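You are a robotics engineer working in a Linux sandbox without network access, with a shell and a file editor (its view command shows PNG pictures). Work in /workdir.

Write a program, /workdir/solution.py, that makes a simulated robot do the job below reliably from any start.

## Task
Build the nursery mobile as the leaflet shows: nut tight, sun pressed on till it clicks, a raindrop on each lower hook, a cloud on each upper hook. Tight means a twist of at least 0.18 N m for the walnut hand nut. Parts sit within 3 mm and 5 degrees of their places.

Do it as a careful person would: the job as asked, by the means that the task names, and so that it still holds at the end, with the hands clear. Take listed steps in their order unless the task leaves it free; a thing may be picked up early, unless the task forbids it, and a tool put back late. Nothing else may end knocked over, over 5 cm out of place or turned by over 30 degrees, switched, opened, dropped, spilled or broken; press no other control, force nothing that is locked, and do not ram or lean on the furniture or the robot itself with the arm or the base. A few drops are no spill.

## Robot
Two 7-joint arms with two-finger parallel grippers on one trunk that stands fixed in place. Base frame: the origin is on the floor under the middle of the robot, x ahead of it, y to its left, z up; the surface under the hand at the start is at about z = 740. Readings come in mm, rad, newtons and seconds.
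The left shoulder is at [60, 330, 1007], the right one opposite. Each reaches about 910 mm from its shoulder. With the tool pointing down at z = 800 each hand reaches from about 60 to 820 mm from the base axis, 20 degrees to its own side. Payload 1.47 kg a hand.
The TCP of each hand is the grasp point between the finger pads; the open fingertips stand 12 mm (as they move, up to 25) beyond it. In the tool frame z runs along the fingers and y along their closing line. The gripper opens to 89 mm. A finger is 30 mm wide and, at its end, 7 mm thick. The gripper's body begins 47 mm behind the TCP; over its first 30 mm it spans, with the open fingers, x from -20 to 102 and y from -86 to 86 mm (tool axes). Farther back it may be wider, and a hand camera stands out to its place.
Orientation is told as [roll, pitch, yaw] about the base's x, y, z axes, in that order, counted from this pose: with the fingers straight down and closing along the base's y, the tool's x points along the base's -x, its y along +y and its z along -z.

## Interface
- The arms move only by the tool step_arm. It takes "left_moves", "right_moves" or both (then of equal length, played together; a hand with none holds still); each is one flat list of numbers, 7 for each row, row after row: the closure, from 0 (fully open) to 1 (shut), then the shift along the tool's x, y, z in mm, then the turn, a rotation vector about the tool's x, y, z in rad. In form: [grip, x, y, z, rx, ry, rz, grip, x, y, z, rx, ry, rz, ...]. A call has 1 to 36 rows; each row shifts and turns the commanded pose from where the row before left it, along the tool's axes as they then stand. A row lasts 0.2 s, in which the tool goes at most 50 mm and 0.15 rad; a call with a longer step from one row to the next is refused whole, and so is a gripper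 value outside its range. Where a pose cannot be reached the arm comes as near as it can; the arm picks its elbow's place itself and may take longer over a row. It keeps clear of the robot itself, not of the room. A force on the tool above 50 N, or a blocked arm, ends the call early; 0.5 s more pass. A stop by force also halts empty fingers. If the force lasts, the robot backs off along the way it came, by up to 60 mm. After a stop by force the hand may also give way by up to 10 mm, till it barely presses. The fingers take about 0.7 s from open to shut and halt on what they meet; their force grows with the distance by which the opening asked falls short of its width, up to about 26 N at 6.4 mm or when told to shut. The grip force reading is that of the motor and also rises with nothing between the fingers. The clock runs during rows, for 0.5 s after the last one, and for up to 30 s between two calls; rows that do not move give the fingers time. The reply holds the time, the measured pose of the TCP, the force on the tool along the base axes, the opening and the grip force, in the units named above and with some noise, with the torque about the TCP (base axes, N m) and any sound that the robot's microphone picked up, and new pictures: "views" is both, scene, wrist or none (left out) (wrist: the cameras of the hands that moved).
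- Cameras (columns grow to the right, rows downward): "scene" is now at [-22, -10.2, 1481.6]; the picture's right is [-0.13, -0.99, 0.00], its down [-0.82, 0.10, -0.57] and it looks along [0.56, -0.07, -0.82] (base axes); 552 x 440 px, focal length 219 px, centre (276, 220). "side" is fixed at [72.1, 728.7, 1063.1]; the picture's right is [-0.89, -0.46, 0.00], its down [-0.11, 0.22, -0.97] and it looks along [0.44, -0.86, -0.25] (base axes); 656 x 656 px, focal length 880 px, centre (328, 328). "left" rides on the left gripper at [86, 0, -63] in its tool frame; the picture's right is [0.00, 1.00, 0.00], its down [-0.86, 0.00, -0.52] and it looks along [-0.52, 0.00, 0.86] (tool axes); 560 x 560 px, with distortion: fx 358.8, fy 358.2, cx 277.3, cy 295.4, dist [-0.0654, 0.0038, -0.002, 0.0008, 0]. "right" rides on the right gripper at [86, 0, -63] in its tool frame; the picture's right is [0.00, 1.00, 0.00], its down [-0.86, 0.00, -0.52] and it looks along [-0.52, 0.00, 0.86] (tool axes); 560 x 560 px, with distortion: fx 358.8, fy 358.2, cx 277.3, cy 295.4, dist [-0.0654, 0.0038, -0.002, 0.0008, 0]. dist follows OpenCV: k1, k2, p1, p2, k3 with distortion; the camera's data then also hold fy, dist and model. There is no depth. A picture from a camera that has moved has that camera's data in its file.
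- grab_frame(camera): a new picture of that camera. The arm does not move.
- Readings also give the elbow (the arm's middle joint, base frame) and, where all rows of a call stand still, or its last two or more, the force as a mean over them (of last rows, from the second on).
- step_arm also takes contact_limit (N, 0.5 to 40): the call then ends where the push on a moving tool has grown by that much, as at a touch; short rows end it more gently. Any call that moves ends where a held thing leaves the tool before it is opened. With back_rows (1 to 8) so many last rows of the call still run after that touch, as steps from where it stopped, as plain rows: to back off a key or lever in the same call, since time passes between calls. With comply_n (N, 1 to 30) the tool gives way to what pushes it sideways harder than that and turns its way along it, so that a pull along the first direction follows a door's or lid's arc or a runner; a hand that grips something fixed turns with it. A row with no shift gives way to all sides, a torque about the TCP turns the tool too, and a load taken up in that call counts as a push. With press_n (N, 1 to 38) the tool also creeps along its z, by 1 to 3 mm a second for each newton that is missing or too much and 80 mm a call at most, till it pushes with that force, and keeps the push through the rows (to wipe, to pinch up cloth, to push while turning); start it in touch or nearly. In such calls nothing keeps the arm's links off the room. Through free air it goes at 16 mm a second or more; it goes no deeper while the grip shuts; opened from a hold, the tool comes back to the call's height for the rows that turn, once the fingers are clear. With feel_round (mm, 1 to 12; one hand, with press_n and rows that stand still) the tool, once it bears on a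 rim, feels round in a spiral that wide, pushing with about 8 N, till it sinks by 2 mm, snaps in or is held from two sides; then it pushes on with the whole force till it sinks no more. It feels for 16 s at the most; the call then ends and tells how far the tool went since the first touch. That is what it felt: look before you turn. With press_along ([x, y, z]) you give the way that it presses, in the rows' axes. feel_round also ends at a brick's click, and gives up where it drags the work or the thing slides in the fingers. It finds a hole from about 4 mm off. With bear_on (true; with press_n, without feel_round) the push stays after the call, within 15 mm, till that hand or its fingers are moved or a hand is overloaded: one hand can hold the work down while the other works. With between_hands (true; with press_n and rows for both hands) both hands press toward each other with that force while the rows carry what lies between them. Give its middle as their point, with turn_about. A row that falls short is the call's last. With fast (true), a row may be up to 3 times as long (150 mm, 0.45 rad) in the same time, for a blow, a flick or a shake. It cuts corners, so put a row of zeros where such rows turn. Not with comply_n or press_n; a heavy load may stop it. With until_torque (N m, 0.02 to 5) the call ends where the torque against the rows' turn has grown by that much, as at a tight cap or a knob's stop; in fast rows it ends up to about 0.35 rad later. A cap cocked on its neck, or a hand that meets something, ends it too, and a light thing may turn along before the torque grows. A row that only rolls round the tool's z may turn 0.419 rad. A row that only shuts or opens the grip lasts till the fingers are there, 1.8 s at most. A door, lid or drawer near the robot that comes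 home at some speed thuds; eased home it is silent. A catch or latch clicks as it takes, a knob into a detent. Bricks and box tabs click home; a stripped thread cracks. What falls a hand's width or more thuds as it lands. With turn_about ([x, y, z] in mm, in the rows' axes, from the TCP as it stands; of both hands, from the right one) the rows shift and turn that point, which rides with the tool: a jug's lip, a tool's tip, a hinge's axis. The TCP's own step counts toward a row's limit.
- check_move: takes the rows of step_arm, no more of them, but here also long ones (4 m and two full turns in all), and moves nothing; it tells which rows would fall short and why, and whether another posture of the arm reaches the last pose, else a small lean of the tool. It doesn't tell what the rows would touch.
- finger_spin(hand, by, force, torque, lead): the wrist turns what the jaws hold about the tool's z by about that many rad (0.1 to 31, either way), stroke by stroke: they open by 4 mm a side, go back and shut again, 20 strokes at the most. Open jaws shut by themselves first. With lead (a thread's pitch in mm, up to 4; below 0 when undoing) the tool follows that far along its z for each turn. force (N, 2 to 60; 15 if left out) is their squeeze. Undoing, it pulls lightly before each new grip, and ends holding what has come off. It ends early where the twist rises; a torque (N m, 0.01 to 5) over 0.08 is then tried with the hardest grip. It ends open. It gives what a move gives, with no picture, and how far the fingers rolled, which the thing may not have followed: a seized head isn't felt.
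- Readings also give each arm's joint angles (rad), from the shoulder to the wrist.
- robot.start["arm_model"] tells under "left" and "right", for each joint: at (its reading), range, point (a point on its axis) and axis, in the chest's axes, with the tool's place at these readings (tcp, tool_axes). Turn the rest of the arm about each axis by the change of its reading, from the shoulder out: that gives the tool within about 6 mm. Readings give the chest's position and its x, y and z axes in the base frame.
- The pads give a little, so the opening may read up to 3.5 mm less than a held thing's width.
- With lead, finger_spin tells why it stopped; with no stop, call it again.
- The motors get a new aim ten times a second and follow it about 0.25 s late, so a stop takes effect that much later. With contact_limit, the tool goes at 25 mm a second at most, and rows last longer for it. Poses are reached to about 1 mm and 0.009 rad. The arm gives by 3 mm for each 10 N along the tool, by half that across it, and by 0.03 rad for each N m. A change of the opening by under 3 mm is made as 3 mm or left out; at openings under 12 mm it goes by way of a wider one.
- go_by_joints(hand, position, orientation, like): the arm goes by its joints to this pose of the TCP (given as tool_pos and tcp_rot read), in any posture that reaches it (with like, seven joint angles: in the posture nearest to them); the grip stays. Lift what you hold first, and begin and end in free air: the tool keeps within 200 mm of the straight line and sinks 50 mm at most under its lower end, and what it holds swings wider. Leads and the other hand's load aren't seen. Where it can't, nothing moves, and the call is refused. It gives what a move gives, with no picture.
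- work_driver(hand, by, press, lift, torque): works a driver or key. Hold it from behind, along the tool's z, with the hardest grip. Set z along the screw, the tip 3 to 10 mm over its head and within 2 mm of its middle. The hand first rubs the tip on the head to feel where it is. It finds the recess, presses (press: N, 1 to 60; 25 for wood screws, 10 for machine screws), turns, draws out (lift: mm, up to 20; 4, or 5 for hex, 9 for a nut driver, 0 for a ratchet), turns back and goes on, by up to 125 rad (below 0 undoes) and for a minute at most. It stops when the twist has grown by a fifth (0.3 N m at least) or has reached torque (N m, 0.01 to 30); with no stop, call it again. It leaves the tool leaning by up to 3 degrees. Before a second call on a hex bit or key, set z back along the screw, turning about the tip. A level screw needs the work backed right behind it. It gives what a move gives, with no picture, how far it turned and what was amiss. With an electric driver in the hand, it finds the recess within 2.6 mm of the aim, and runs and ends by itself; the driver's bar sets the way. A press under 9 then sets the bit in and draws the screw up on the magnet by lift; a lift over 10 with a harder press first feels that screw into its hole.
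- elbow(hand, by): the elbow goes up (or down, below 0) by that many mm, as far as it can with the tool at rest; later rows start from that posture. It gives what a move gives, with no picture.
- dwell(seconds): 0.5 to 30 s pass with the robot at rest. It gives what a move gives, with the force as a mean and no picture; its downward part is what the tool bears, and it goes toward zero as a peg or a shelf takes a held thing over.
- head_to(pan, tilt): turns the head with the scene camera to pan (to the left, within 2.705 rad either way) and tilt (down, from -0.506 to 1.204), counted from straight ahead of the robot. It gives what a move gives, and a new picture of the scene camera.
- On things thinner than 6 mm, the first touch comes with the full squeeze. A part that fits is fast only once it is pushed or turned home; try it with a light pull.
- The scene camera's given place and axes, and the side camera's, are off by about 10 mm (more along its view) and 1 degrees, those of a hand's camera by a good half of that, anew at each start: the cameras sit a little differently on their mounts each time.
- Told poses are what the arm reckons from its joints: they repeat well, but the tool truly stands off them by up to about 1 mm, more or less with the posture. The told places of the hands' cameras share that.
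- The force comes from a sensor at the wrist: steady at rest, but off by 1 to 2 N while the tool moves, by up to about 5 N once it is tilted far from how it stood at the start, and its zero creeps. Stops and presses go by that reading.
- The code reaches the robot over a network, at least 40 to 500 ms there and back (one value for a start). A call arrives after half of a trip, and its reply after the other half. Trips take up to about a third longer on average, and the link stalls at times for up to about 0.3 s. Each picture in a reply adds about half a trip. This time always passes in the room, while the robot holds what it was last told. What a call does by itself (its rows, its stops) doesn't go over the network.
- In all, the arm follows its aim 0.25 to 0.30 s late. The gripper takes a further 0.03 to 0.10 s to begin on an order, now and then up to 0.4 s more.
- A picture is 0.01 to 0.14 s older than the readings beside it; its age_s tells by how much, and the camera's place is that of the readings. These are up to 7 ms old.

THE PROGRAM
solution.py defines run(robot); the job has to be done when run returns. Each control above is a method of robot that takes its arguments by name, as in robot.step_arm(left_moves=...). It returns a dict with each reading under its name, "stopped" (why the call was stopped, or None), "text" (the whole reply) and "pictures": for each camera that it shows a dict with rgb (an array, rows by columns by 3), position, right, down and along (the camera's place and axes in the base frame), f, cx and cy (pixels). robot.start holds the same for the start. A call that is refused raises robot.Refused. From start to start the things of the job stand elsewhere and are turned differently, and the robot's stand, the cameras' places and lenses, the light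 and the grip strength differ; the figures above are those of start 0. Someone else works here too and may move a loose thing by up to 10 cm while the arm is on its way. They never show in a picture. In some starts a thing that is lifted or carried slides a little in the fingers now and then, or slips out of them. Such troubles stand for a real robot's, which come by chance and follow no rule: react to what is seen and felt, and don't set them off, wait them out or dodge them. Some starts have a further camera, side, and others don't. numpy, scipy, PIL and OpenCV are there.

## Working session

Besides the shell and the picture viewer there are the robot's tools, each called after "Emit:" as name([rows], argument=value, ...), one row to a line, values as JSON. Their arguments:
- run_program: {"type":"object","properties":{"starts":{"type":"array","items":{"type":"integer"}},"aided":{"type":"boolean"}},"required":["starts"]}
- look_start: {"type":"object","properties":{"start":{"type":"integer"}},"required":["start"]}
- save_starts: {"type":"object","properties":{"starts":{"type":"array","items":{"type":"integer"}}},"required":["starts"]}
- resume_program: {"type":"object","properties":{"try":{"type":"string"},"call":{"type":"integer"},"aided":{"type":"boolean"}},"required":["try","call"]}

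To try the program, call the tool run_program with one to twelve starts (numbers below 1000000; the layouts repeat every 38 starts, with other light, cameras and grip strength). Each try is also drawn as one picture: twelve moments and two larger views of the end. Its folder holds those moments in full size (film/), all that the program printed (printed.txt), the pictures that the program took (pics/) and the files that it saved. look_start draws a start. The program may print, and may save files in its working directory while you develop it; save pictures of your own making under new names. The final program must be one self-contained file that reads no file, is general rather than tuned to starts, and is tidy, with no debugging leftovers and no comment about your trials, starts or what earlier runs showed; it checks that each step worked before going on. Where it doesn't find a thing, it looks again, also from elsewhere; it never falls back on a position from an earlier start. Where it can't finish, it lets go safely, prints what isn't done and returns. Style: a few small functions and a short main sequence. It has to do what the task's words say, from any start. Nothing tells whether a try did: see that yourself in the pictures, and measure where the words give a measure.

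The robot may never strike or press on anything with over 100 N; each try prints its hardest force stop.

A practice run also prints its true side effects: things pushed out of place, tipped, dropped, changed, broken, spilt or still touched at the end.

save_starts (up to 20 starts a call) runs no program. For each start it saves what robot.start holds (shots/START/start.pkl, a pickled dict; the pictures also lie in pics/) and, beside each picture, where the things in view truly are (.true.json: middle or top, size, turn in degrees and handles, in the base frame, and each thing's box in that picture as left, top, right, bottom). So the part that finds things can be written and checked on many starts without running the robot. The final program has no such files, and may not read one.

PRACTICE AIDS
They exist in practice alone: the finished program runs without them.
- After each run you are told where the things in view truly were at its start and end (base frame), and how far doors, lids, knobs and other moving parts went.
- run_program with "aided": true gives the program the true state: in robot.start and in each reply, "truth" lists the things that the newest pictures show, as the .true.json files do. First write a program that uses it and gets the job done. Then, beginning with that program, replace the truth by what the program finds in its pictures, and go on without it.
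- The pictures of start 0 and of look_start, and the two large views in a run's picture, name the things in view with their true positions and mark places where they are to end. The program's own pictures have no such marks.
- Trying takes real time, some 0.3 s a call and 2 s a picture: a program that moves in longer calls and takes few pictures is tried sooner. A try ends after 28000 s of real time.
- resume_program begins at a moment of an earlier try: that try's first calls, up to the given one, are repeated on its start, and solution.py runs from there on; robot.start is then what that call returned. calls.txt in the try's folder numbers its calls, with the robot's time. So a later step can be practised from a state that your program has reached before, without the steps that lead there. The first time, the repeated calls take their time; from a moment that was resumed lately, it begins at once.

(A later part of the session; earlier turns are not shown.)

```bash
cd /workdir; cat src/50_plan.py src/60_look.py
```

```text
# ---------------------------------------------------------------- finding room

ENOUGH, PLENTY = 5., 16.


def fixtures():
    """Balls round the leaflet, the spools, the cloth and the window sill, in the frame of the work place."""
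    leaflet = [(173 + 145 * up, y, 265 * up - 7, 16) for up in np.linspace(0, 1, 14) for y in range(-198, 199, 18)]
    spools = [(x, y, z, 19) for x in (102, 166, 230) for y in (-358, -421) for z in (0, 14, 28)]
    cloth = [(x, y, 17, 22) for x in range(40, 301, 25) for y in (320, 350, 380)]
    sill = [(x, WALL, 215, 35) for x in range(-800, -360, 40)]
    return np.array(leaflet + spools + cloth + sill)


def placed(where, balls):
    return np.column_stack([carried(where, balls[:, :3]), balls[:, 3]])


def bounds(balls):
    return np.array([(balls[:, :3] - balls[:, 3:]).min(0), (balls[:, :3] + balls[:, 3:]).max(0)])


def from_above(goals, height=80.):
    """For each goal, the way straight down to it."""
    goals = np.reshape(goals, (-1, 4, 4))
    return np.stack([pose(z=height) @ goals, goals], 1)


def alike(kind):
    """The turns about its upright axis that leave a thing of this kind as it was."""
    return np.array([pose(yaw=yaw) for yaw in angles(kind.symmetry or 16)])


def shortest(stops, free):
    """The postures of the shortest route from the first stop to the second, on which all postures are free."""
    lengths, tried = cdist(stops, stops) + .5, set()
    while True:
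        onward, route = dijkstra(lengths, indices=1, return_predecessors=True)[1], [0]
        if onward[0] < 0:
            return []
        while route[-1] != 1:
            route.append(onward[route[-1]])
        legs = set(zip(route, route[1:])) - tried
        if not legs:
            return list(stops[route[1:]])
        tried |= legs
        for a, b in legs:
            if not free(np.linspace(stops[a], stops[b], int(abs(stops[a] - stops[b]).max() / .04) + 3)).all():
                lengths[a, b] = lengths[b, a] = np.inf


@dataclass(eq=False)
class Plan:
    """Which arm takes a part with which grip from which of its like poses, and the way that it brings it along."""
    worth: float
    arm: Arm
    part: Part
    grip: Grip
    start: np.ndarray
    way: np.ndarray


class Cell:
    """The two arms, and what is known of the things round them."""

    def __init__(self, robot):
        self.arms = [Arm(robot, 'left'), Arm(robot, 'right')]
        self.frame, self.base, self.holder = None, Part(BASE, mounted=True), Part(HOLDER)
        self.parts = [Part(kind) for kind in (*STACK, *[DROP, CLOUD] * 4)]

    def other(self, arm):
        return self.arms[arm is self.arms[0]]

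    def first(self, kind):
        return next(part for part in self.parts if part.kind is kind)

    def loose(self, *kinds):
        """The parts, of these kinds or of all, that are known to lie about."""
        return [part for part in self.parts if part.pose is not None and not part.mounted
                and (part.kind in kinds or not kinds) and not any(arm.load is part for arm in self.arms)]

    def mobile(self):
        return [part for part in (self.base, *self.parts) if part.mounted]

    def busy(self, arm):
        """A list with the balls round this arm, if it holds something and so stays where it is."""
        return [] if arm.load is None else [arm.balls()]

    def obstacles(self, *without, extra=()):
        things = [part for part in (*self.loose(), *self.mobile(), self.holder, *extra)
                  if part.pose is not None and part not in without]
        columns = [(*arm.chain.point[0, :2], z, 70) for arm in self.arms for z in range(780, 1050, 60)]
        return np.vstack([placed(self.frame, fixtures()), columns,
                          *(placed(part.pose, part.kind.shape.balls) for part in things)])

    def clearance(self, arm, joints, balls, opening, load=None):
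        """For each posture, the least room round the hand, arm and load. The fingers may come a little nearer."""
        joints = np.atleast_2d(joints)
        good, room = ~np.isnan(joints[:, 0]), np.full(len(joints), -np.inf)
        if not good.any():
            return room
        tools, centres, radii = arm.limbs(joints[good])
        hand = hand_boxes(opening) if load is None else np.concatenate([hand_boxes(opening), load[None]])
        nearest = cdist(centres.reshape(-1, 3), balls[:, :3]) - balls[:, 3]
        gaps = [(nearest.min(1).reshape(len(tools), -1) - radii).min(1)]
        rows, columns = np.nonzero(cdist(carried(tools, -50 * UP[None])[:, 0], balls[:, :3]) - balls[:, 3] < 175)
        local = np.einsum('ni,nij->nj', balls[columns, :3] - tools[rows, :3, 3], tools[rows, :3, :3])
        for number, (low, high) in enumerate(hand):
            outside = size(np.maximum(np.maximum(low - local, local - high), 0)) - balls[columns, 3]
            np.minimum.at(gaps[0], rows, outside + 3 * (number < 4))
        body = carried(tools, corners(hand[4:9]).reshape(-1, 3))
        gaps.append((body[..., 2] - ground(self.frame, body)).min(1) + 9)
        gaps.append((centres[..., 2] - radii).min(1) - BOARD)
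        gaps.append((carried(inverse(self.frame), centres)[..., 1] - radii).min(1) - WALL)
        room[good] = np.min(gaps, 0)
        return room

    def rooms(self, arm, ways, grips, balls, back=80):
        """The room that each grip has on each way of a part, and on the empty hand's way to and from its end."""
        tools = np.array([ways @ grip.tool for grip in grips])
        tools = np.concatenate([tools[:, :, -1:] @ [pose(z=-back), pose(z=-back / 2)], tools], 2)
        joints = arm.chain.solve(tools)
        room = self.clearance(arm, joints, balls, grips[0].wide).reshape(tools.shape[:3]).min(2)
        joints = joints.reshape(*tools.shape[:3], 7)
        tips = carried(tools[:, :, -1], corners(hand_boxes(grips[0].width)[:2]).reshape(-1, 3))
        fit = (np.ptp(joints, axis=2).max(2) < 1.2) & ((tips[..., 2] - ground(self.frame, tips)).min(2) > -1.5)
        wrists = tools[:, :, -1, 1, 3] - 800 * tools[:, :, -1, 1, 2]
        strain = .3 * abs(joints[:, :, -1, 6]) + np.maximum(0, 1 - wrists / arm.rest[1, 3])
        return np.where(fit, np.minimum(room, PLENTY) / (1 + strain / PLENTY), -np.inf)

    def plan(self, part, ways, balls, grips=None):
        """The best plan to bring a part along one of these ways, on which the balls stand."""
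        grips, starts = grips or part.kind.grips, part.pose @ alike(part.kind)
        ways = np.concatenate([ways @ turn for turn in alike(part.kind)])
        plans = {}
        for arm in self.arms:
            if arm.load is not None:
                continue
            around = np.vstack([self.obstacles(part), *self.busy(self.other(arm))])
            taking = self.rooms(arm, from_above(starts, grips[0].lift), grips, around)
            bringing = self.rooms(arm, ways, grips, balls, 40)
            PLANS.append((part.kind.name, part.pose[:3, 3], np.degrees(heading(part.pose)), arm.side, taking, bringing.max(1)))  #DBG
            for rank, (grip, take, bring) in enumerate(zip(grips, taking, bringing)):
                plan = Plan(min(take.max(), bring.max()), arm, part, grip, starts[take.argmax()], ways[bring.argmax()])
                plans[plan] = min(plan.worth, ENOUGH) + plan.worth + .2 * (take.max() + bring.max()) - 3 * rank ** .3
        return max(plans, key=plans.get)

    def travel(self, arm, tool):
        """Takes the hand to a pose, by way of raised postures where the direct way is not free."""
        balls = np.vstack([self.obstacles(), self.other(arm).balls()])
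        load = arm.load and bounds(placed(arm.hold, arm.load.kind.shape.balls))
        ends, places = np.array([arm.joints, arm.chain.solve(tool)[0]]), np.array([arm.tool, tool])[:, :3, 3]
        if np.isnan(ends).any():
            raise Trouble(f'the {arm.side} hand cannot reach there')
        at_ends = self.clearance(arm, ends, balls, arm.opening, load)
        at_ends -= .2 * abs(at_ends) + 1

        def free(postures):
            """The room asked for grows with the distance from both ends."""
            points = arm.chain.forward(postures)[0][:, :3, 3]
            need = np.minimum((at_ends + growth * cdist(points, places)).min(1), margin)
            return ((self.clearance(arm, postures, balls, arm.opening, load) > need)
                    & (points[:, 2] > min(*places[:, 2], 900) - 3))

        for margin, growth, count in ((18, .1, 0), (18, .1, 20), (9, .02, 40)):
            stops = [ends] + [near[free(near)][:count] for near in map(arm.chain.around, ends[:count])]
            if route := shortest(np.vstack(stops), free):
                return arm.swing(*route)
        note('no way', ends, at_ends, [len(stop) for stop in stops])  #DBG
        raise Trouble(f'no free way for the {arm.side} arm')

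    def park(self, arm):
        if gap_between(arm.tool, arm.rest) > 10:
            self.travel(arm, arm.rest)

    def take_over(self, arm):
        """Makes this arm the working one. If it stands in the other one's way out, it goes first."""
        if self.other(arm).load is None:
            try:
                self.park(self.other(arm))
            except Trouble:
                self.park(arm)
                self.park(self.other(arm))

    def viewpoint(self, arm, target, distance):
        """The handiest tool pose with a steep view of a point, and its worth. It faces a load of the other hand."""
        sight, other = unit(np.array([0, -.16, 1])) * distance, self.other(arm)
        leans = (0, .3) if other.load is None else (0, -.3, -.55)
        tools = np.array([pose(yaw=yaw, pitch=lean) @ DOWN for yaw in angles(12) for lean in leans])
        tools[:, :3, 3] = target - carried(tools @ arm.mount, sight[None])[:, 0]
        joints = arm.chain.solve(tools)
        room = self.clearance(arm, joints, np.vstack([self.obstacles(), *self.busy(other)]), arm.opening)
        worth = np.minimum(room, 30) - 100 * (room < 15) - 4 * np.nan_to_num(size(joints - arm.joints))
        if other.load is not None:
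            worth += 20 * unit((tools @ arm.mount)[:, :3, 3] - target) @ (other.tool[:3, 2] + UP)
        return tools[np.argmax(worth)], worth.max()

    def look_at(self, target, distance, *arms):
        """A steep view of a point, by the handiest of these arms or of both."""
        tool, worth, arm = max(((*self.viewpoint(arm, target, distance), arm) for arm in arms or self.arms),
                               key=lambda choice: choice[1])
        if worth < -50:
            raise Trouble('there is no room to look')
        self.take_over(arm)
        self.travel(arm, tool)
        return arm.look()

    def look_twice(self, arm, tool, axis, twice=True):
        """Takes the hand to a pose, with a picture from there and one from farther round an upright axis."""
        turned = stirred(tool, pose(*axis), np.outer([1.3, -1.3, .9, -.9, .5, -.5], [0, 0, 0, 0, 0, 1]))
        joints = arm.chain.solve([tool, *turned])
        room = self.clearance(arm, joints[1:], np.vstack([self.obstacles(), self.other(arm).balls()]), arm.opening)
        views = []
        for place in (*turned[(room > 15) & (abs(joints[1:] - joints[0]).max(1) < 2)][:twice], tool):
            self.travel(arm, place)
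            views.append(arm.look())
        return views


# ---------------------------------------------------------------- looking round

def calibrate(arm):
    """Finds how the hand's camera really sits, from the outlines of its own fingers. Gives a view of the board."""
    side, sights = np.sign(arm.rest[1, 3]), []
    arm.swing(arm.chain.solve(pose(440, 20 + 60 * side, 1070, -side * np.pi / 2, .45) @ DOWN)[0])
    for opening in (22., 45., 67., 89.):
        arm.spread(opening)
        view = View(arm.look().picture, np.eye(4), NOMINAL_MOUNT, arm.gap)
        view.free[5:-5, 5:-5] = 1
        sights.append((view, fingers(arm.gap)))
    guesses = [pose(x, y, z) for x in range(-15, 16, 3) for y in range(-12, 13, 3) for z in range(-18, 19, 3)]
    rough = explore(sights, guesses, np.zeros(3), [1.5, 1.5, 1.5, .008, .008, .008], (3, 2, 1.2, .8))
    fine = refine(sights, rough, np.eye(4), [8, 8, 8, .03, .03, .03], (6, 4, 3, 2, 1.5, 1.5))
    note('calibrate', arm.side, match(sights, fine), difference(fine, np.eye(4)))  #DBG
    if match(sights, fine)[0] < .5:
        raise Trouble(f'the {arm.side} camera does not show the fingers clearly')
    arm.mount = inverse(fine) @ NOMINAL_MOUNT
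    view = View(view.picture, arm.tool, arm.mount, arm.gap)
    arm.swing(arm.chain.solve(arm.rest)[0])
    return view


def aim_camera(cell, arm):
    """Corrects the camera's tilt by how the base's hole wanders while the hand turns above it. Gives the hole's poses."""
    cell.take_over(arm)
    posture = np.nan_to_num(arm.chain.solve([pose(*cell.base.pose[:2, 3], 1030, yaw) @ DOWN for yaw in (0, np.pi)]))
    posture, holes, tools = posture[np.argmax(posture[:, 3])], [], []
    for posture[6] in (-2.1, 0, 2.1):
        cell.travel(arm, arm.chain.forward(posture)[0][0])
        where, quality = fit([(arm.look(), BASE.shape)], cell.base.pose, 24, [3, 3, 0, 0, 0, .05], [9, 9, 0, 0, 0, 1])
        if quality < FOUND:
            raise Trouble('the base is not where it was')
        holes.append(where @ pose(z=24))
        tools.append(arm.tool)
    points, pivot = np.array(holes)[:, :, 3:], 20 * UP
    seen, true = ((inverse(tools) @ point).mean(0)[:3, 0] - pivot for point in (points, points.mean(0)))
    arm.mount = stirred(arm.mount, pose(*pivot), np.r_[0, 0, 0, np.cross(unit(seen), unit(true))])[0]
    note('aim', arm.side, points.mean(0)[:3, 0], 'bias', seen - true, 'spread', (inverse(tools) @ (points - points.mean(0)))[:, :2, 0].ravel().round(1).tolist(), [np.degrees(heading(hole)) for hole in holes])  #DBG
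    return holes


def find_base(cell):
    """Brings both arms to rest, with their cameras calibrated, and finds the mobile's base."""
    for arm in cell.arms:
        arm.line(pose(z=max(0, 1100 - arm.tool[2, 3])) @ arm.tool, stride=40.)
    for arm in cell.arms:
        arm.swing(arm.chain.solve(arm.rest)[0])
    views = [calibrate(arm) for arm in cell.arms]
    found = [locate(views, BASE, point, pose(*point))
             for point in patches(views, grid(pose(z=BOARD), (300, 720), (-200, 260)), *BASE.spot)[:8]]
    where, quality = max(found, key=lambda result: result[1], default=(None, 0))
    note('base', where is not None and where[:3, 3], [result[1] for result in found])  #DBG
    if quality < FOUND:
        raise Trouble('the base is not to be seen')
    cell.frame = cell.base.pose = pose(*where[:2, 3], BOARD, (heading(where) + np.pi / 4) % (np.pi / 2) - np.pi / 4)
    holes = np.array([hole for arm in cell.arms for hole in aim_camera(cell, arm)])
    cell.frame = cell.base.pose = pose(*holes[:, :2, 3].mean(0), BOARD, heading(holes.mean(0)))


def vacant(cell, point):
    """Whether a part could be at this place: it is neither another known thing nor part of the surroundings."""
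    x, y, _ = carried(inverse(cell.frame), point[None])[0]
    taken = [size(spot(part)[:2] - point[:2]) < part.kind.spot[1] + 13
             for part in (*cell.loose(), cell.base, cell.holder) if part.pose is not None]
    return not (any(taken) or x < -220 or (x > 165 and abs(y) < 225) or (x > 92 and y < -325))


def identify(cell, views):
    """Gives a pose to each thing that has none, as far as the views show it. The plainest kinds come first."""
    area = floor_under(cell.frame, grid(cell.frame, (-250, 250), (-450, 350)))
    kinds = TEAL_RING, RED_RING, SUN, DROP, HOLDER, SMALL_CROSS, SLEEVE, CLOUD, NUT, LARGE_CROSS
    for kind, mark in [(kind, kind.spot) for kind in kinds] + [(SLEEVE, (*SLEEVE.fallen[:3], 12))]:
        lost = [part for part in (cell.holder, *cell.parts) if part.kind is kind and part.pose is None]
        points = [point for point in patches(views, area, *mark) if vacant(cell, point)] if lost else []
        doubtful = {}
        for point in points[:22 + 3 * len(lost)]:
            if lost and vacant(cell, point):
                where, quality = locate(views, kind, point, cell.frame)
                note('identify', kind.name, quality, true_error(Part(kind), where) if quality else '')  #DBG
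                if quality > SURE and vacant(cell, spot(Part(kind, where))):
                    lost.pop().pose = where
                elif quality > FOUND - .08:
                    doubtful[Part(kind, where)] = quality
        for part in sorted(doubtful, key=doubtful.get, reverse=True):
            with suppress(Trouble):
                if lost and vacant(cell, spot(part)):
                    point = floor_under(cell.frame, spot(part))
                    where, quality = locate([cell.look_at(spot(part), 230)], kind, point, cell.frame)
                    note('inspect', kind.name, doubtful[part], quality, true_error(part, where) if quality else '')  #DBG
                    if quality > SURE - .08:
                        lost.pop().pose = where
    post = cell.first(POST)
    if post.pose is None and cell.holder.pose is not None:
        post.pose = cell.holder.pose @ pose(z=2)


def survey(cell):
    """Looks over the work place, and again from other places, till it is known where all the parts are."""
    left, right = cell.arms
    targets = [(right, 50, -120), (right, 50, -320), (right, -120, -320), (right, -120, -120),
               (left, -120, 60), (left, -100, 230), (left, 80, 230), (left, 50, 40)]
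    for shift, distance in ((0, 330), (-45, 290), (45, 290)):
        views = []
        for arm, x, y in targets:
            with suppress(Trouble):
                views.append(cell.look_at((cell.frame @ pose(x + shift, y + shift))[:3, 3], distance, arm))
        record('survey', views=views, frame=cell.frame)  #DBG
        for part in cell.loose() + [cell.holder] * (cell.holder.pose is not None):
            sights = best_sights(views, part.kind, spot(part))
            if sights and refit(part, [view for view, _ in sights])[1] < FOUND:
                note('gone', part.kind.name, part.pose[:3, 3])  #DBG
                part.pose = None
        identify(cell, views)
        compare(cell)  #DBG
        if all(part.pose is not None for part in cell.parts):
            return


def learn_hold(arm):
    """Sees how the load sits in the fingers, and keeps its outline just as it shows there."""
    grip, kind = arm.grip, arm.load.kind
    squash = np.diag([1, min(1., arm.gap / grip.width) if grip.tight else 1., 1, 1])
    shape = Shape(moved(inverse(arm.hold) @ squash @ arm.hold, kind.shape.probes))
    view, turn = arm.look().in_hand(), .05 if kind in (LARGE_CROSS, SMALL_CROSS) else 1e-4
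    prior = arm.hold  #DBG
    arm.hold = refine([(view, shape)], arm.hold, pose(z=17), [1.5, .3, .1, .003, .003, turn])
    arm.outline = view.traced(shape, arm.hold)
    record('learn', view=view, kind=kind.name, shape=shape, prior=prior, firm=arm.hold)  #DBG
    note('  learn', match([(view, shape)], arm.hold), match([(view, arm.outline)], arm.hold), difference(arm.hold, prior), true_error(arm.load, arm.tool @ arm.hold))  #DBG


def check_hold(arm, view):
    """Sees that the load is still in the hand, and whether it has slid there. Tells how well it matches."""
    sights, height = [(view.in_hand(), arm.outline)], (inverse(arm.hold) @ pose(z=17))[2, 3]
    turn = .03 * (arm.load.kind in (LARGE_CROSS, SMALL_CROSS))
    slid, quality = fit(sights, arm.hold, height, [1, 0, 4, 0, .04, turn], [1, .3, 4, .003, .02, turn])
    record('hold', view=sights[0][0], kind=arm.load.kind.name, shape=arm.outline, prior=arm.hold, firm=slid)  #DBG
    note('hold', arm.load.kind.name, arm.gap, match(sights, arm.hold), 'slid', quality, difference(slid, arm.hold), true_error(arm.load, arm.tool @ arm.hold))  #DBG
    if quality < .25 or not arm.has(arm.grip.width):
        raise Trouble(f'the {arm.load.kind.name} is not in the hand')
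    if quality > match(sights, arm.hold)[0] + .08:
        arm.hold = slid
    return quality


def track(cell, part, views, shape, height, rise):
    """Sees where a part of the mobile is, by a shape in its frame; the rest of the mobile is shifted with it."""
    sights = [(view, shape) for view in views]
    turn = .02 * (part.kind not in (POST, BASE))
    where, quality = fit(sights, part.pose, height, [2, 2, 0, 0, 0, turn], [4, 4, rise, 0, 0, turn * 3])
    record('track', views=views, kind=part.kind.name, shape=shape, prior=part.pose, fit=where)  #DBG
    note('track', part.kind.name, quality, where[:3, 3], difference(where, part.pose))  #DBG
    if quality < .3:
        raise Trouble(f'the {part.kind.name} is not where it was')
    where[2, 3] = part.pose[2, 3]
    shift = pose(*(where - part.pose)[:3, 3])
    for other in cell.mobile():
        other.pose = shift @ other.pose
    part.pose = where


def confirm(cell, arm, part):
    """Sees that a part that was just let go is where it was meant to be, if need be from other places as well."""
    turn = .05 * bool(part.kind.symmetry)
    for distance in (0, 200, 260):
        view = cell.look_at(spot(part), distance, cell.other(arm) if distance > 200 else arm) if distance else arm.look()
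        where, quality = fit([(view, part.kind.shape)], part.pose, part.kind.spot[3],
                             [1.5, 1.5, 0, 0, 0, turn], [3, 3, .5, .02, .02, turn * 2])
        record('confirm', view=view, kind=part.kind.name, prior=part.pose, fit=where)  #DBG
        note('confirm', part.kind.name, quality, difference(where, part.pose), true_error(part, part.pose))  #DBG
        if quality > (.55 if part.kind is TEAL_RING else .35) and gap_between(where, part.pose) < 7:
            return
    part.pose = None
    raise Trouble(f'the {part.kind.name} did not stay in its place')
```

```bash
cd /workdir; cat src/70_handle.py src/80_steps.py
```

```text
# ---------------------------------------------------------------- handling parts

def pick(cell, plan):
    """Takes a part from where it lies, or from the other hand, and lifts it."""
    arm, part, grip, giver = plan.arm, plan.part, plan.grip, cell.other(plan.arm)
    note('pick', part.kind.name, arm.side, part.pose[:3, 3], 'worth', plan.worth, 'grip', list(part.kind.grips).index(grip) if grip in part.kind.grips else 'body')  #DBG
    if plan.worth < 0:
        raise Trouble(f'there is no room to take the {part.kind.name}')
    if giver.load is not part:
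        cell.take_over(arm)
    arm.spread(grip.wide)
    part.pose = plan.start
    views = [cell.look_at(spot(part), 230, arm)] if part.kind is TEAL_RING else []
    views += cell.look_twice(arm, part.pose @ grip.tool @ pose(z=-80), spot(part), part.kind in STACK or not stands(part))
    find_again(part, views)
    if lies(part):
        grip = replace(grip, tool=pose(yaw=-heading(inverse(plan.start) @ part.pose)) @ grip.tool)
    tool = part.pose @ grip.tool
    arm.glide(tool @ pose(z=-35), tool, limit=3.)
    offset = difference(inverse(arm.tool) @ tool, np.eye(4)) * [1, 0, 1, 0, 1, 0]
    arm.spread(grip.tight)
    note('  shut', arm.gap, arm.force, offset)  #DBG
    if not arm.has(grip.width):
        arm.spread(grip.wide)
        raise Trouble(f'the fingers missed the {part.kind.name}')
    arm.load, arm.grip, arm.origin = part, grip, part.pose
    arm.hold = nudged(np.eye(4), offset)[0] @ inverse(grip.tool)
    if giver.load is part:
        giver.release()
        cell.park(giver)
    learn_hold(arm)
    lifted = pose(z=grip.lift) @ arm.tool
    arm.trail = [lifted @ pose(z=grip.lift - 80), lifted][grip.lift == 80:]
    arm.withdraw()


def let_go(arm, where, back=75):
    part, part.pose = arm.load, where
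    arm.release(back)
    return part


def feel_in(arm, seat):
    """Lowers the tool to its seat. Where the load is held up, it taps round that place till the load goes on."""
    pattern = [pose(radius * np.cos(turn), radius * np.sin(turn), 0, twist * np.cos(3 * turn))
               for radius, count, twist in ((0, 1, 0), (1.1, 6, .02), (2.1, 12, .04), (3.2, 18, .02)) for turn in angles(count)]
    limit, stride, slack = TOUCH.get(arm.load.kind, (3.5, 2.5, 9))
    aim, level = seat, np.inf
    while True:
        arm.line(pose(z=-1.5) @ aim, limit, stride)
        short = arm.tool[2, 3] - seat[2, 3]
        note('  tap', (aim - seat)[:2, 3], 'short', short, arm.force)  #DBG
        if short < slack:
            return
        if short < level - 3:
            level, aims = short, [pose(*aim[:3, 3]) @ offset @ pose(*-aim[:3, 3]) @ aim for offset in pattern]
        if not aims:
            raise Trouble(f'the {arm.load.kind.name} does not go in')
        aim = aims.pop(0)
        arm.line(pose(z=3) @ arm.tool)
        arm.line(pose(z=short + 3) @ aim)


def ease_over(arm, seat):
    """Lowers the soft ring to its seat past the post's shoulder, which can't be felt through it.

    The ring is tipped to hook its near side behind the shoulder, and then pushed level. If it ends up askew,
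    it is let go: either it slides down, or it stays on the shoulder and is taken again.
    """
    middle = pose(*(seat @ arm.hold @ pose(z=5))[:3, 3], heading(seat))
    way = stirred(seat, middle, [(out, aside, 78 + up, 0, tip, 0) for out, aside, up, tip in WAY])
    arm.glide(way[0])
    for tool in way[1:]:
        arm.line(tool, stride=2.)
    with suppress(Trouble):
        if check_hold(arm, arm.look()) > .5 and gap_between(arm.tool @ arm.hold, middle @ pose(z=59)) < 6:
            return feel_in(arm, pose(z=seat[2, 3] - arm.tool[2, 3]) @ arm.tool)
    arm.spread(arm.grip.wide)
    ring, quality = fit([(arm.look(), TEAL_RING.shape)], middle @ pose(z=73), 5, [2, 2, 4, .25, .25, 0], [4, 4, 4, .2, .2, 0])
    note('askew', quality, difference(ring, middle @ pose(z=73)), true_error(arm.load, ring))  #DBG
    if quality > .4:
        arm.line(pose(*(ring @ pose(z=5) - middle)[:3, 3]) @ seat)
        arm.spread(arm.grip.tight)
        arm.hold = inverse(arm.tool) @ ring
        raise Trouble('the teal ring does not go over the shoulder of the post')


def put_down(cell, arm, seat):
    """Sets the load on the board, or the post back into its holder. Seat: the tool's pose there."""
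    cell.travel(arm, pose(z=80) @ seat)
    arm.glide(pose(z=30) @ seat)
    if arm.load.kind is POST and not lies(arm.load):
        feel_in(arm, seat)
    else:
        arm.line(pose(z=-.7) @ seat, 2.5, 2.5)
    let_go(arm, seat @ arm.hold, 75 if arm.grip.lift > 75 else 40)


def free_places(cell, part):
    """Poses for a part on the board, clear of the mobile and the other things, freest first. What lies stays so."""
    def extent(thing):
        balls = placed(thing.pose, thing.kind.shape.balls)
        return (size(balls[:, :2] - spot(thing)[:2]) + balls[:, 3]).max()

    points = grid(cell.frame, (-180, 125), (-270, 271))[::15, ::15].reshape(-1, 3)
    others = [other for other in (*cell.loose(), cell.holder) if other is not part and other.pose is not None]
    free = np.min([size((points - spot(other))[:, :2]) - extent(other) for other in others]
                  + [size(points - cell.base.pose[:3, 3]) - 125], 0) - extent(part)
    worth = np.minimum(free, 40) - .03 * size(points - spot(part))
    if lies(part):
        rest, yaws = pose(*-spot(part)[:2], -lowest(part.kind, part.pose) - 1) @ part.pose, angles(6)
    else:
        rest, yaws = np.eye(4), angles(4 * part.kind.symmetry)[:4] if part.kind.symmetry else [0.]
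    return [pose(*point, yaw) @ rest for point in points[free > 15][np.argsort(-worth[free > 15])] for yaw in yaws]


def body_grips(part, bulge=None):
    """Grips in which the fingers close along a level line: from above, or leaning in to a given bulge."""
    leans, turns, lift = ((.35, -.35, .7, -.7, 1.1), bulge.turns, 12.) if bulge else ((), (0.,), 80.)
    bulge = bulge or part.kind.body[0]
    x, y, _ = part.pose[:3, 2 if lies(part) else 1]
    centre, end = carried(part.pose, np.array([bulge.centre]))[0], np.sign(bulge.centre[0])
    styles = [(0, 0, 9), (0, 9, 9), (0, -9, 9)] + [(lean, 9 * np.sign(lean), 6.5) for lean in leans]
    tools = [inverse(part.pose) @ pose(*centre + rise * UP, np.arctan2(y, x) + turn + flip, lean) @ DOWN
             @ pose(aside, 0, depth - fingertip(bulge.tight or bulge.width))
             for rise in (0, 4.5) for lean, aside, depth in styles for turn in turns for flip in (0, np.pi)]
    return [Grip(tool, bulge.width + 13, bulge.tight, bulge.width, lift) for tool in tools
            if not end or tool[0, 2] * end < -.5]


def handiest_grips(cell, part):
    """A few grips of one sort that have room to take a part where it is. Leaning ones reach in under the mobile."""
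    sorts = [part.kind.grips + part.kind.spare_grips] * (not lies(part)) + [body_grips(part, bulge) for bulge in part.kind.body]
    best, most = [], 0
    for grips in filter(None, sorts):
        starts = from_above(part.pose @ alike(part.kind), grips[0].lift)
        room = np.max([cell.rooms(arm, starts, grips, cell.obstacles(part)).max(1) for arm in cell.arms], 0)
        if most < min(room.max(), ENOUGH):
            most = room.max()
            best = [grip for grip, own in zip(grips, room) if own >= .7 * most][:6]
    return best


def move_aside(cell, part, prospect):
    """Moves a part to a free place, if there is one that gives it a better prospect. Tells whether it did."""
    best, start, least, grips = None, part.pose, max(prospect() + 2, 0), handiest_grips(cell, part)
    for goal in free_places(cell, part)[:60 * bool(grips)]:
        part.pose = goal
        onward, part.pose = prospect(), start
        if onward > least:
            plan = cell.plan(part, from_above(goal), cell.obstacles(part), grips)
            if plan.worth > 0:
                best, least = plan, onward
                if least > PLENTY - 5:
                    break
    note('aside', part.kind.name, start[:3, 3], least, best and best.way[-1][:3, 3])  #DBG
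    if best is not None:
        pick(cell, best)
        put_down(cell, best.arm, best.way[-1] @ best.grip.tool)
        find_again(part, [best.arm.look()])
    return best is not None


def plan_to_right(cell, part):
    """The best plan to take a lying part by its body and hold it upright for the other hand."""
    places = np.array([[pose(x, 0, 1010, yaw)] for x in (300, 360) for yaw in angles(12)])
    return cell.plan(part, places, cell.obstacles(part), body_grips(part))


def offer(cell, plan):
    """Holds a part that lay on its side upright, and sees with both cameras how it is turned."""
    arm, part = plan.arm, plan.part
    cell.travel(arm, plan.way[-1] @ plan.grip.tool)
    part.pose = arm.tool @ arm.hold
    find_again(part, [cell.look_at(spot(part), 230, cell.other(arm)), arm.look()])


def fetch(cell, kind, ways, ignored=()):
    """Takes a part of this kind in a grip that suits one of the ways, on which the ignored things don't count."""
    def planned(part):
        return plan_to_right(cell, part) if lies(part) else cell.plan(part, ways, cell.obstacles(part, *ignored))

    def take(plan):
        for thing in sorted(cell.loose(), key=lambda thing: size(spot(thing) - spot(part)))[:3]:
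            movable = thing.kind is not POST or lies(thing)
            if plan.worth < ENOUGH and movable and move_aside(cell, thing, lambda: planned(part).worth):
                plan = planned(part)
        pick(cell, plan)
        return plan

    if not cell.loose(kind):
        raise Trouble(f'no {kind.name} is to be seen')
    first = max(map(planned, cell.loose(kind)), key=lambda plan: plan.worth + 4 * lies(plan.part))
    part = first.part
    if not lies(part):
        return take(first)
    offer(cell, take(first))
    if planned(part).worth < ENOUGH:
        move_aside(cell, part, lambda: PLENTY * stands(part))
    return take(planned(part))


def put_back(cell, arm):
    """Sets the load down where it came from or at a free place, else on whatever is under it."""
    cell.take_over(arm)
    arm.load.pose = arm.origin
    goals = np.array([arm.origin] * int(arm.origin[2, 3] < 800) + free_places(cell, arm.load)[:80])
    room = cell.rooms(arm, from_above(goals), [replace(arm.grip, tool=inverse(arm.hold))], cell.obstacles())[0]
    for goal in goals[np.argsort(-np.minimum(room, 0), kind='stable')[:3]]:
        with suppress(Trouble):
            return put_down(cell, arm, goal @ inverse(arm.hold))
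        arm.withdraw()
    arm.line(pose(z=BOARD + 25 - arm.tool[2, 3]) @ arm.tool, 3.)
    let_go(arm, None)


def recover(cell):
    """Frees both hands, putting back what they still hold."""
    for arm in cell.arms:
        arm.withdraw()
        if arm.load is not None:
            arm.spread(0.)
            if arm.gap < 1.2:
                arm.load.pose, arm.load = None, None
    for arm in cell.arms:
        if arm.load is not None:
            put_back(cell, arm)


# ---------------------------------------------------------------- the steps of the job

TRIES = 6


def hook(cross, kind, number):
    """The frame of a hook for this sort of ornament: under its dip, at the cross's foot, with x outward."""
    _, hollow, bearing = HOOKS[kind]
    return cross @ pose(yaw=bearing + number * np.pi / 2) @ pose(hollow)


def on_hook(where, kind, out=0., up=-3.5, lean=0.):
    """The pose of an ornament with its eye at this place of a hook's frame; by default, as it hangs."""
    return where @ pose(out, 0, up, pitch=lean) @ pose(z=-kind.eye, yaw=np.pi / 2)


def hook_ways(where, kind):
    """An ornament's ways over a hook's ball to the dip. They lean the hand more or less away from the post."""
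    steps = (34, 30), (30, 16), (16, 15), (11, 10.5), (0, 4)
    return np.array([[on_hook(where, kind, out, up, lean - out / 140) for out, up in steps] for lean in (.13, .2, .3)])


def make_room(cell):
    """Moves away the parts that could not be reached any more once the crosses are on the post."""
    foot = cell.base.pose @ pose(z=4)
    coming = [Part(kind, foot @ pose(z=height)) for kind, (_, height) in STACK.items()]
    coming += [Part(kind, on_hook(hook(foot @ pose(z=STACK[cross][1]), kind, number), kind))
               for kind, (cross, _, _) in HOOKS.items() for number in range(4)]

    def prospect(part):
        turn = min(cell.parts.index(part), len(STACK))
        balls = cell.obstacles(part, *cell.parts[:turn], extra=coming[:turn] if part.kind in STACK else coming)
        starts = from_above(part.pose @ alike(part.kind))
        grips = body_grips(part) if lies(part) else part.kind.grips[:1 if part.kind is DROP else 3]
        return max(cell.rooms(arm, starts, grips, balls).max() for arm in cell.arms)

    for part in cell.loose(SLEEVE, RED_RING, NUT, SUN, DROP, CLOUD):
        if gap_between(part.pose, foot) < 180 and prospect(part) < ENOUGH + 2:
            move_aside(cell, part, lambda: prospect(part))


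def landmark(cell):
    """The part that the next one of the stack goes on, the shape to know it by, and that shape's height."""
    post = cell.first(POST)
    if not post.mounted:
        return cell.base, BASE.shape, 24
    if not cell.first(SLEEVE).mounted:
        return post, SHAFT, 200
    return post, Shape(STUD), 200


def stack(cell, kind):
    """Puts a part on the post, or the post into the base."""
    below, shape, height = landmark(cell)
    release, end = (level + 4 * (kind is POST) for level in STACK[kind])
    entry = 20 if kind is POST else 207 - release
    plan = fetch(cell, kind, from_above(below.pose @ pose(z=release), entry + 65), cell.mobile())
    arm, goal = plan.arm, inverse(below.pose) @ plan.way[-1]
    views = cell.look_twice(arm, plan.way[0] @ inverse(arm.hold), below.pose[:3, 3])
    check_hold(arm, views[-1])
    track(cell, below, views, shape, height, 3 if len(views) > 1 else .3)
    seat = below.pose @ goal @ inverse(arm.hold)
    arm.glide(pose(z=entry + 6) @ seat)
    if kind is TEAL_RING:
        ease_over(arm, seat)
    else:
        feel_in(arm, seat)
    if kind is POST:
        arm.wait(4, press_n=10)
    part = let_go(arm, below.pose @ goal @ pose(z=end - release if kind is LARGE_CROSS else 0))
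    confirm(cell, arm, part)
    part.mounted = True


def steady(cell, arm):
    """Presses the base down with shut fingers, between two arms of the large cross, and keeps it so."""
    press = grip(33, 0, 0, 0, -.66, (0, 24), np.pi)
    ways = np.array([[cell.base.pose @ pose(yaw=np.pi / 4 + turn + aside) @ pose(47)]
                     for aside in (0, .15, -.15) for turn in angles(4)])
    tool = ways[np.argmax(cell.rooms(arm, ways, [press], cell.obstacles(cell.base, cell.first(TEAL_RING))))][0] @ press.tool
    cell.take_over(arm)
    arm.spread(0.)
    cell.travel(arm, tool @ pose(z=-80))
    arm.glide(tool @ pose(z=-12))
    arm.wait(3)
    idle = arm.force
    if arm.line(tool @ pose(z=6), 3., 2.):
        raise Trouble('the base is not under the fingers')
    along, steps = unit(.45 * UP - .55 * arm.tool[2, :3]), np.zeros((6, 6))
    for _ in range(4):
        arm.play(steps, press_n=25, bear_on=True, press_along=along.tolist())
        sideways = (arm.force - idle) * [1, 1, 0]
        note('steady', arm.side, arm.tool[:3, 3], arm.force, 'idle', idle)  #DBG
        if size(sideways) < 3:
            break
        steps[0, :3] = .17 * sideways @ arm.tool[:3, :3]


def tighten(cell):
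    """Runs the nut down and tightens it, while the other hand keeps the base from turning along."""
    nut, seat = cell.first(NUT), cell.first(POST).pose[2, 3] + STACK[NUT][1]
    left, right = cell.arms
    tools = from_above(nut.pose @ alike(NUT))
    rooms = [cell.rooms(arm, tools, NUT.grips, cell.obstacles(*cell.mobile()))[0] for arm in cell.arms]
    arm = right if rooms[1].max() > ENOUGH else left
    steady(cell, cell.other(arm))
    arm.spread(NUT.grips[0].wide)
    nut.pose = tools[np.argmax(rooms[arm is right]), -1]
    views = cell.look_twice(arm, nut.pose @ NUT.grips[0].tool @ pose(z=-70), nut.pose[:3, 3])
    track(cell, nut, views, NUT.shape, 9, 3)
    arm.glide(nut.pose @ NUT.grips[0].tool)
    for _ in range(5):
        reply = arm.call('finger_spin', hand=arm.side, by=31, force=15, torque=.25, lead=1.25)
        nut.pose[2, 3] = max(seat, nut.pose[2, 3] - reply['fingers rolled'] * 1.25 / (2 * np.pi))
        note('spin', arm.tool[:3, 3], reply['text'][:200].split('\n')[0], [line for line in reply['text'].split('\n') if 'roll' in line or 'stopped' in line])  #DBG
        if 'rose to the torque' in reply['text']:
            break
    else:
        raise Trouble('the nut does not get tight')
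    arm.grip = NUT.grips[0]
    arm.release()
    cell.other(arm).withdraw()
    if nut.pose[2, 3] > seat + 2:
        raise Trouble('the nut is stuck before its seat')


def press_sun(cell):
    """Presses the sun down with shut fingers till it clicks."""
    sun = cell.first(SUN)
    arm = min(cell.arms, key=lambda arm: gap_between(arm.tool, sun.pose))
    top = pose(*sun.pose[:2, 3], sun.pose[2, 3] + 55, heading(arm.tool @ DOWN)) @ DOWN
    cell.travel(arm, pose(z=25) @ top)
    arm.spread(0.)
    arm.trail = [pose(z=60) @ top]
    arm.line(pose(z=-8) @ top, 2., 2.)
    note('sun top', arm.tool[:3, 3], top[2, 3])  #DBG
    clicked = any(arm.wait(5, press_n=force).get('heard') for force in (18, 24, 32))
    note('pressed', clicked, arm.tool[:3, 3], arm.force)  #DBG
    arm.withdraw()
    if not clicked:
        raise Trouble('the sun did not click')


def hang(cell, kind, number):
    """Threads an ornament's eye over a hook."""
    cross = cell.first(HOOKS[kind][0])
    plan = fetch(cell, kind, hook_ways(hook(cross.pose, kind, number), kind), [cross])
    arm, way = plan.arm, inverse(cross.pose) @ plan.way
    cell.travel(arm, plan.way[0] @ inverse(arm.hold))
    view = arm.look()
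    check_hold(arm, view)
    track(cell, cross, [view], Shape(hooks(*HOOKS[kind][1:])), 11, .3)
    tools = cross.pose @ way @ inverse(arm.hold) @ pose(-1.2)
    arm.glide(tools[1], limit=3.)
    arm.glide(*tools[2:], limit=2.5, stride=4.)
    part = let_go(arm, on_hook(hook(cross.pose, kind, number), kind))
    confirm(cell, arm, part)
    part.mounted = True


def hooks_from_left(cell, kind):
    cross = cell.first(HOOKS[kind][0])
    return sorted(range(4), key=lambda number: -hook(cross.pose, kind, number)[1, 3])


def attempt(cell, step, *arguments):
    """Does a step. After trouble it frees the hands, looks round and begins the step anew."""
    if begin(cell, step, arguments):  #DBG
        return  #DBG
    for tries in range(TRIES):
        try:
            if tries and cell.frame is not None:
                survey(cell)
                make_room(cell)
            return step(cell, *arguments)
        except Trouble as trouble:
            print(f'{step.__name__}: {trouble}')
            note('TROUBLE', trouble)  #DBG
            recover(cell)
            if tries == TRIES - 1:
                raise


def run(robot):
    robot = watched(robot)  #DBG
    cell = Cell(robot)
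    try:
        attempt(cell, find_base)
        attempt(cell, survey)
        for kind in STACK:
            if kind in (POST, LARGE_CROSS):
                attempt(cell, make_room)
            attempt(cell, stack, kind)
            if kind is NUT:
                attempt(cell, tighten)
        attempt(cell, press_sun)
        for kind in HOOKS:
            for number in hooks_from_left(cell, kind):
                attempt(cell, hang, kind, number)
    except Trouble as trouble:
        missing = [part.kind.name for part in cell.parts if not part.mounted]
        print(f'Not finished, because {trouble}. Not in place: {", ".join(missing) or "nothing"}.')
    for arm in cell.arms:
        with suppress(Trouble):
            cell.park(arm)
    finish(cell)  #DBG
```

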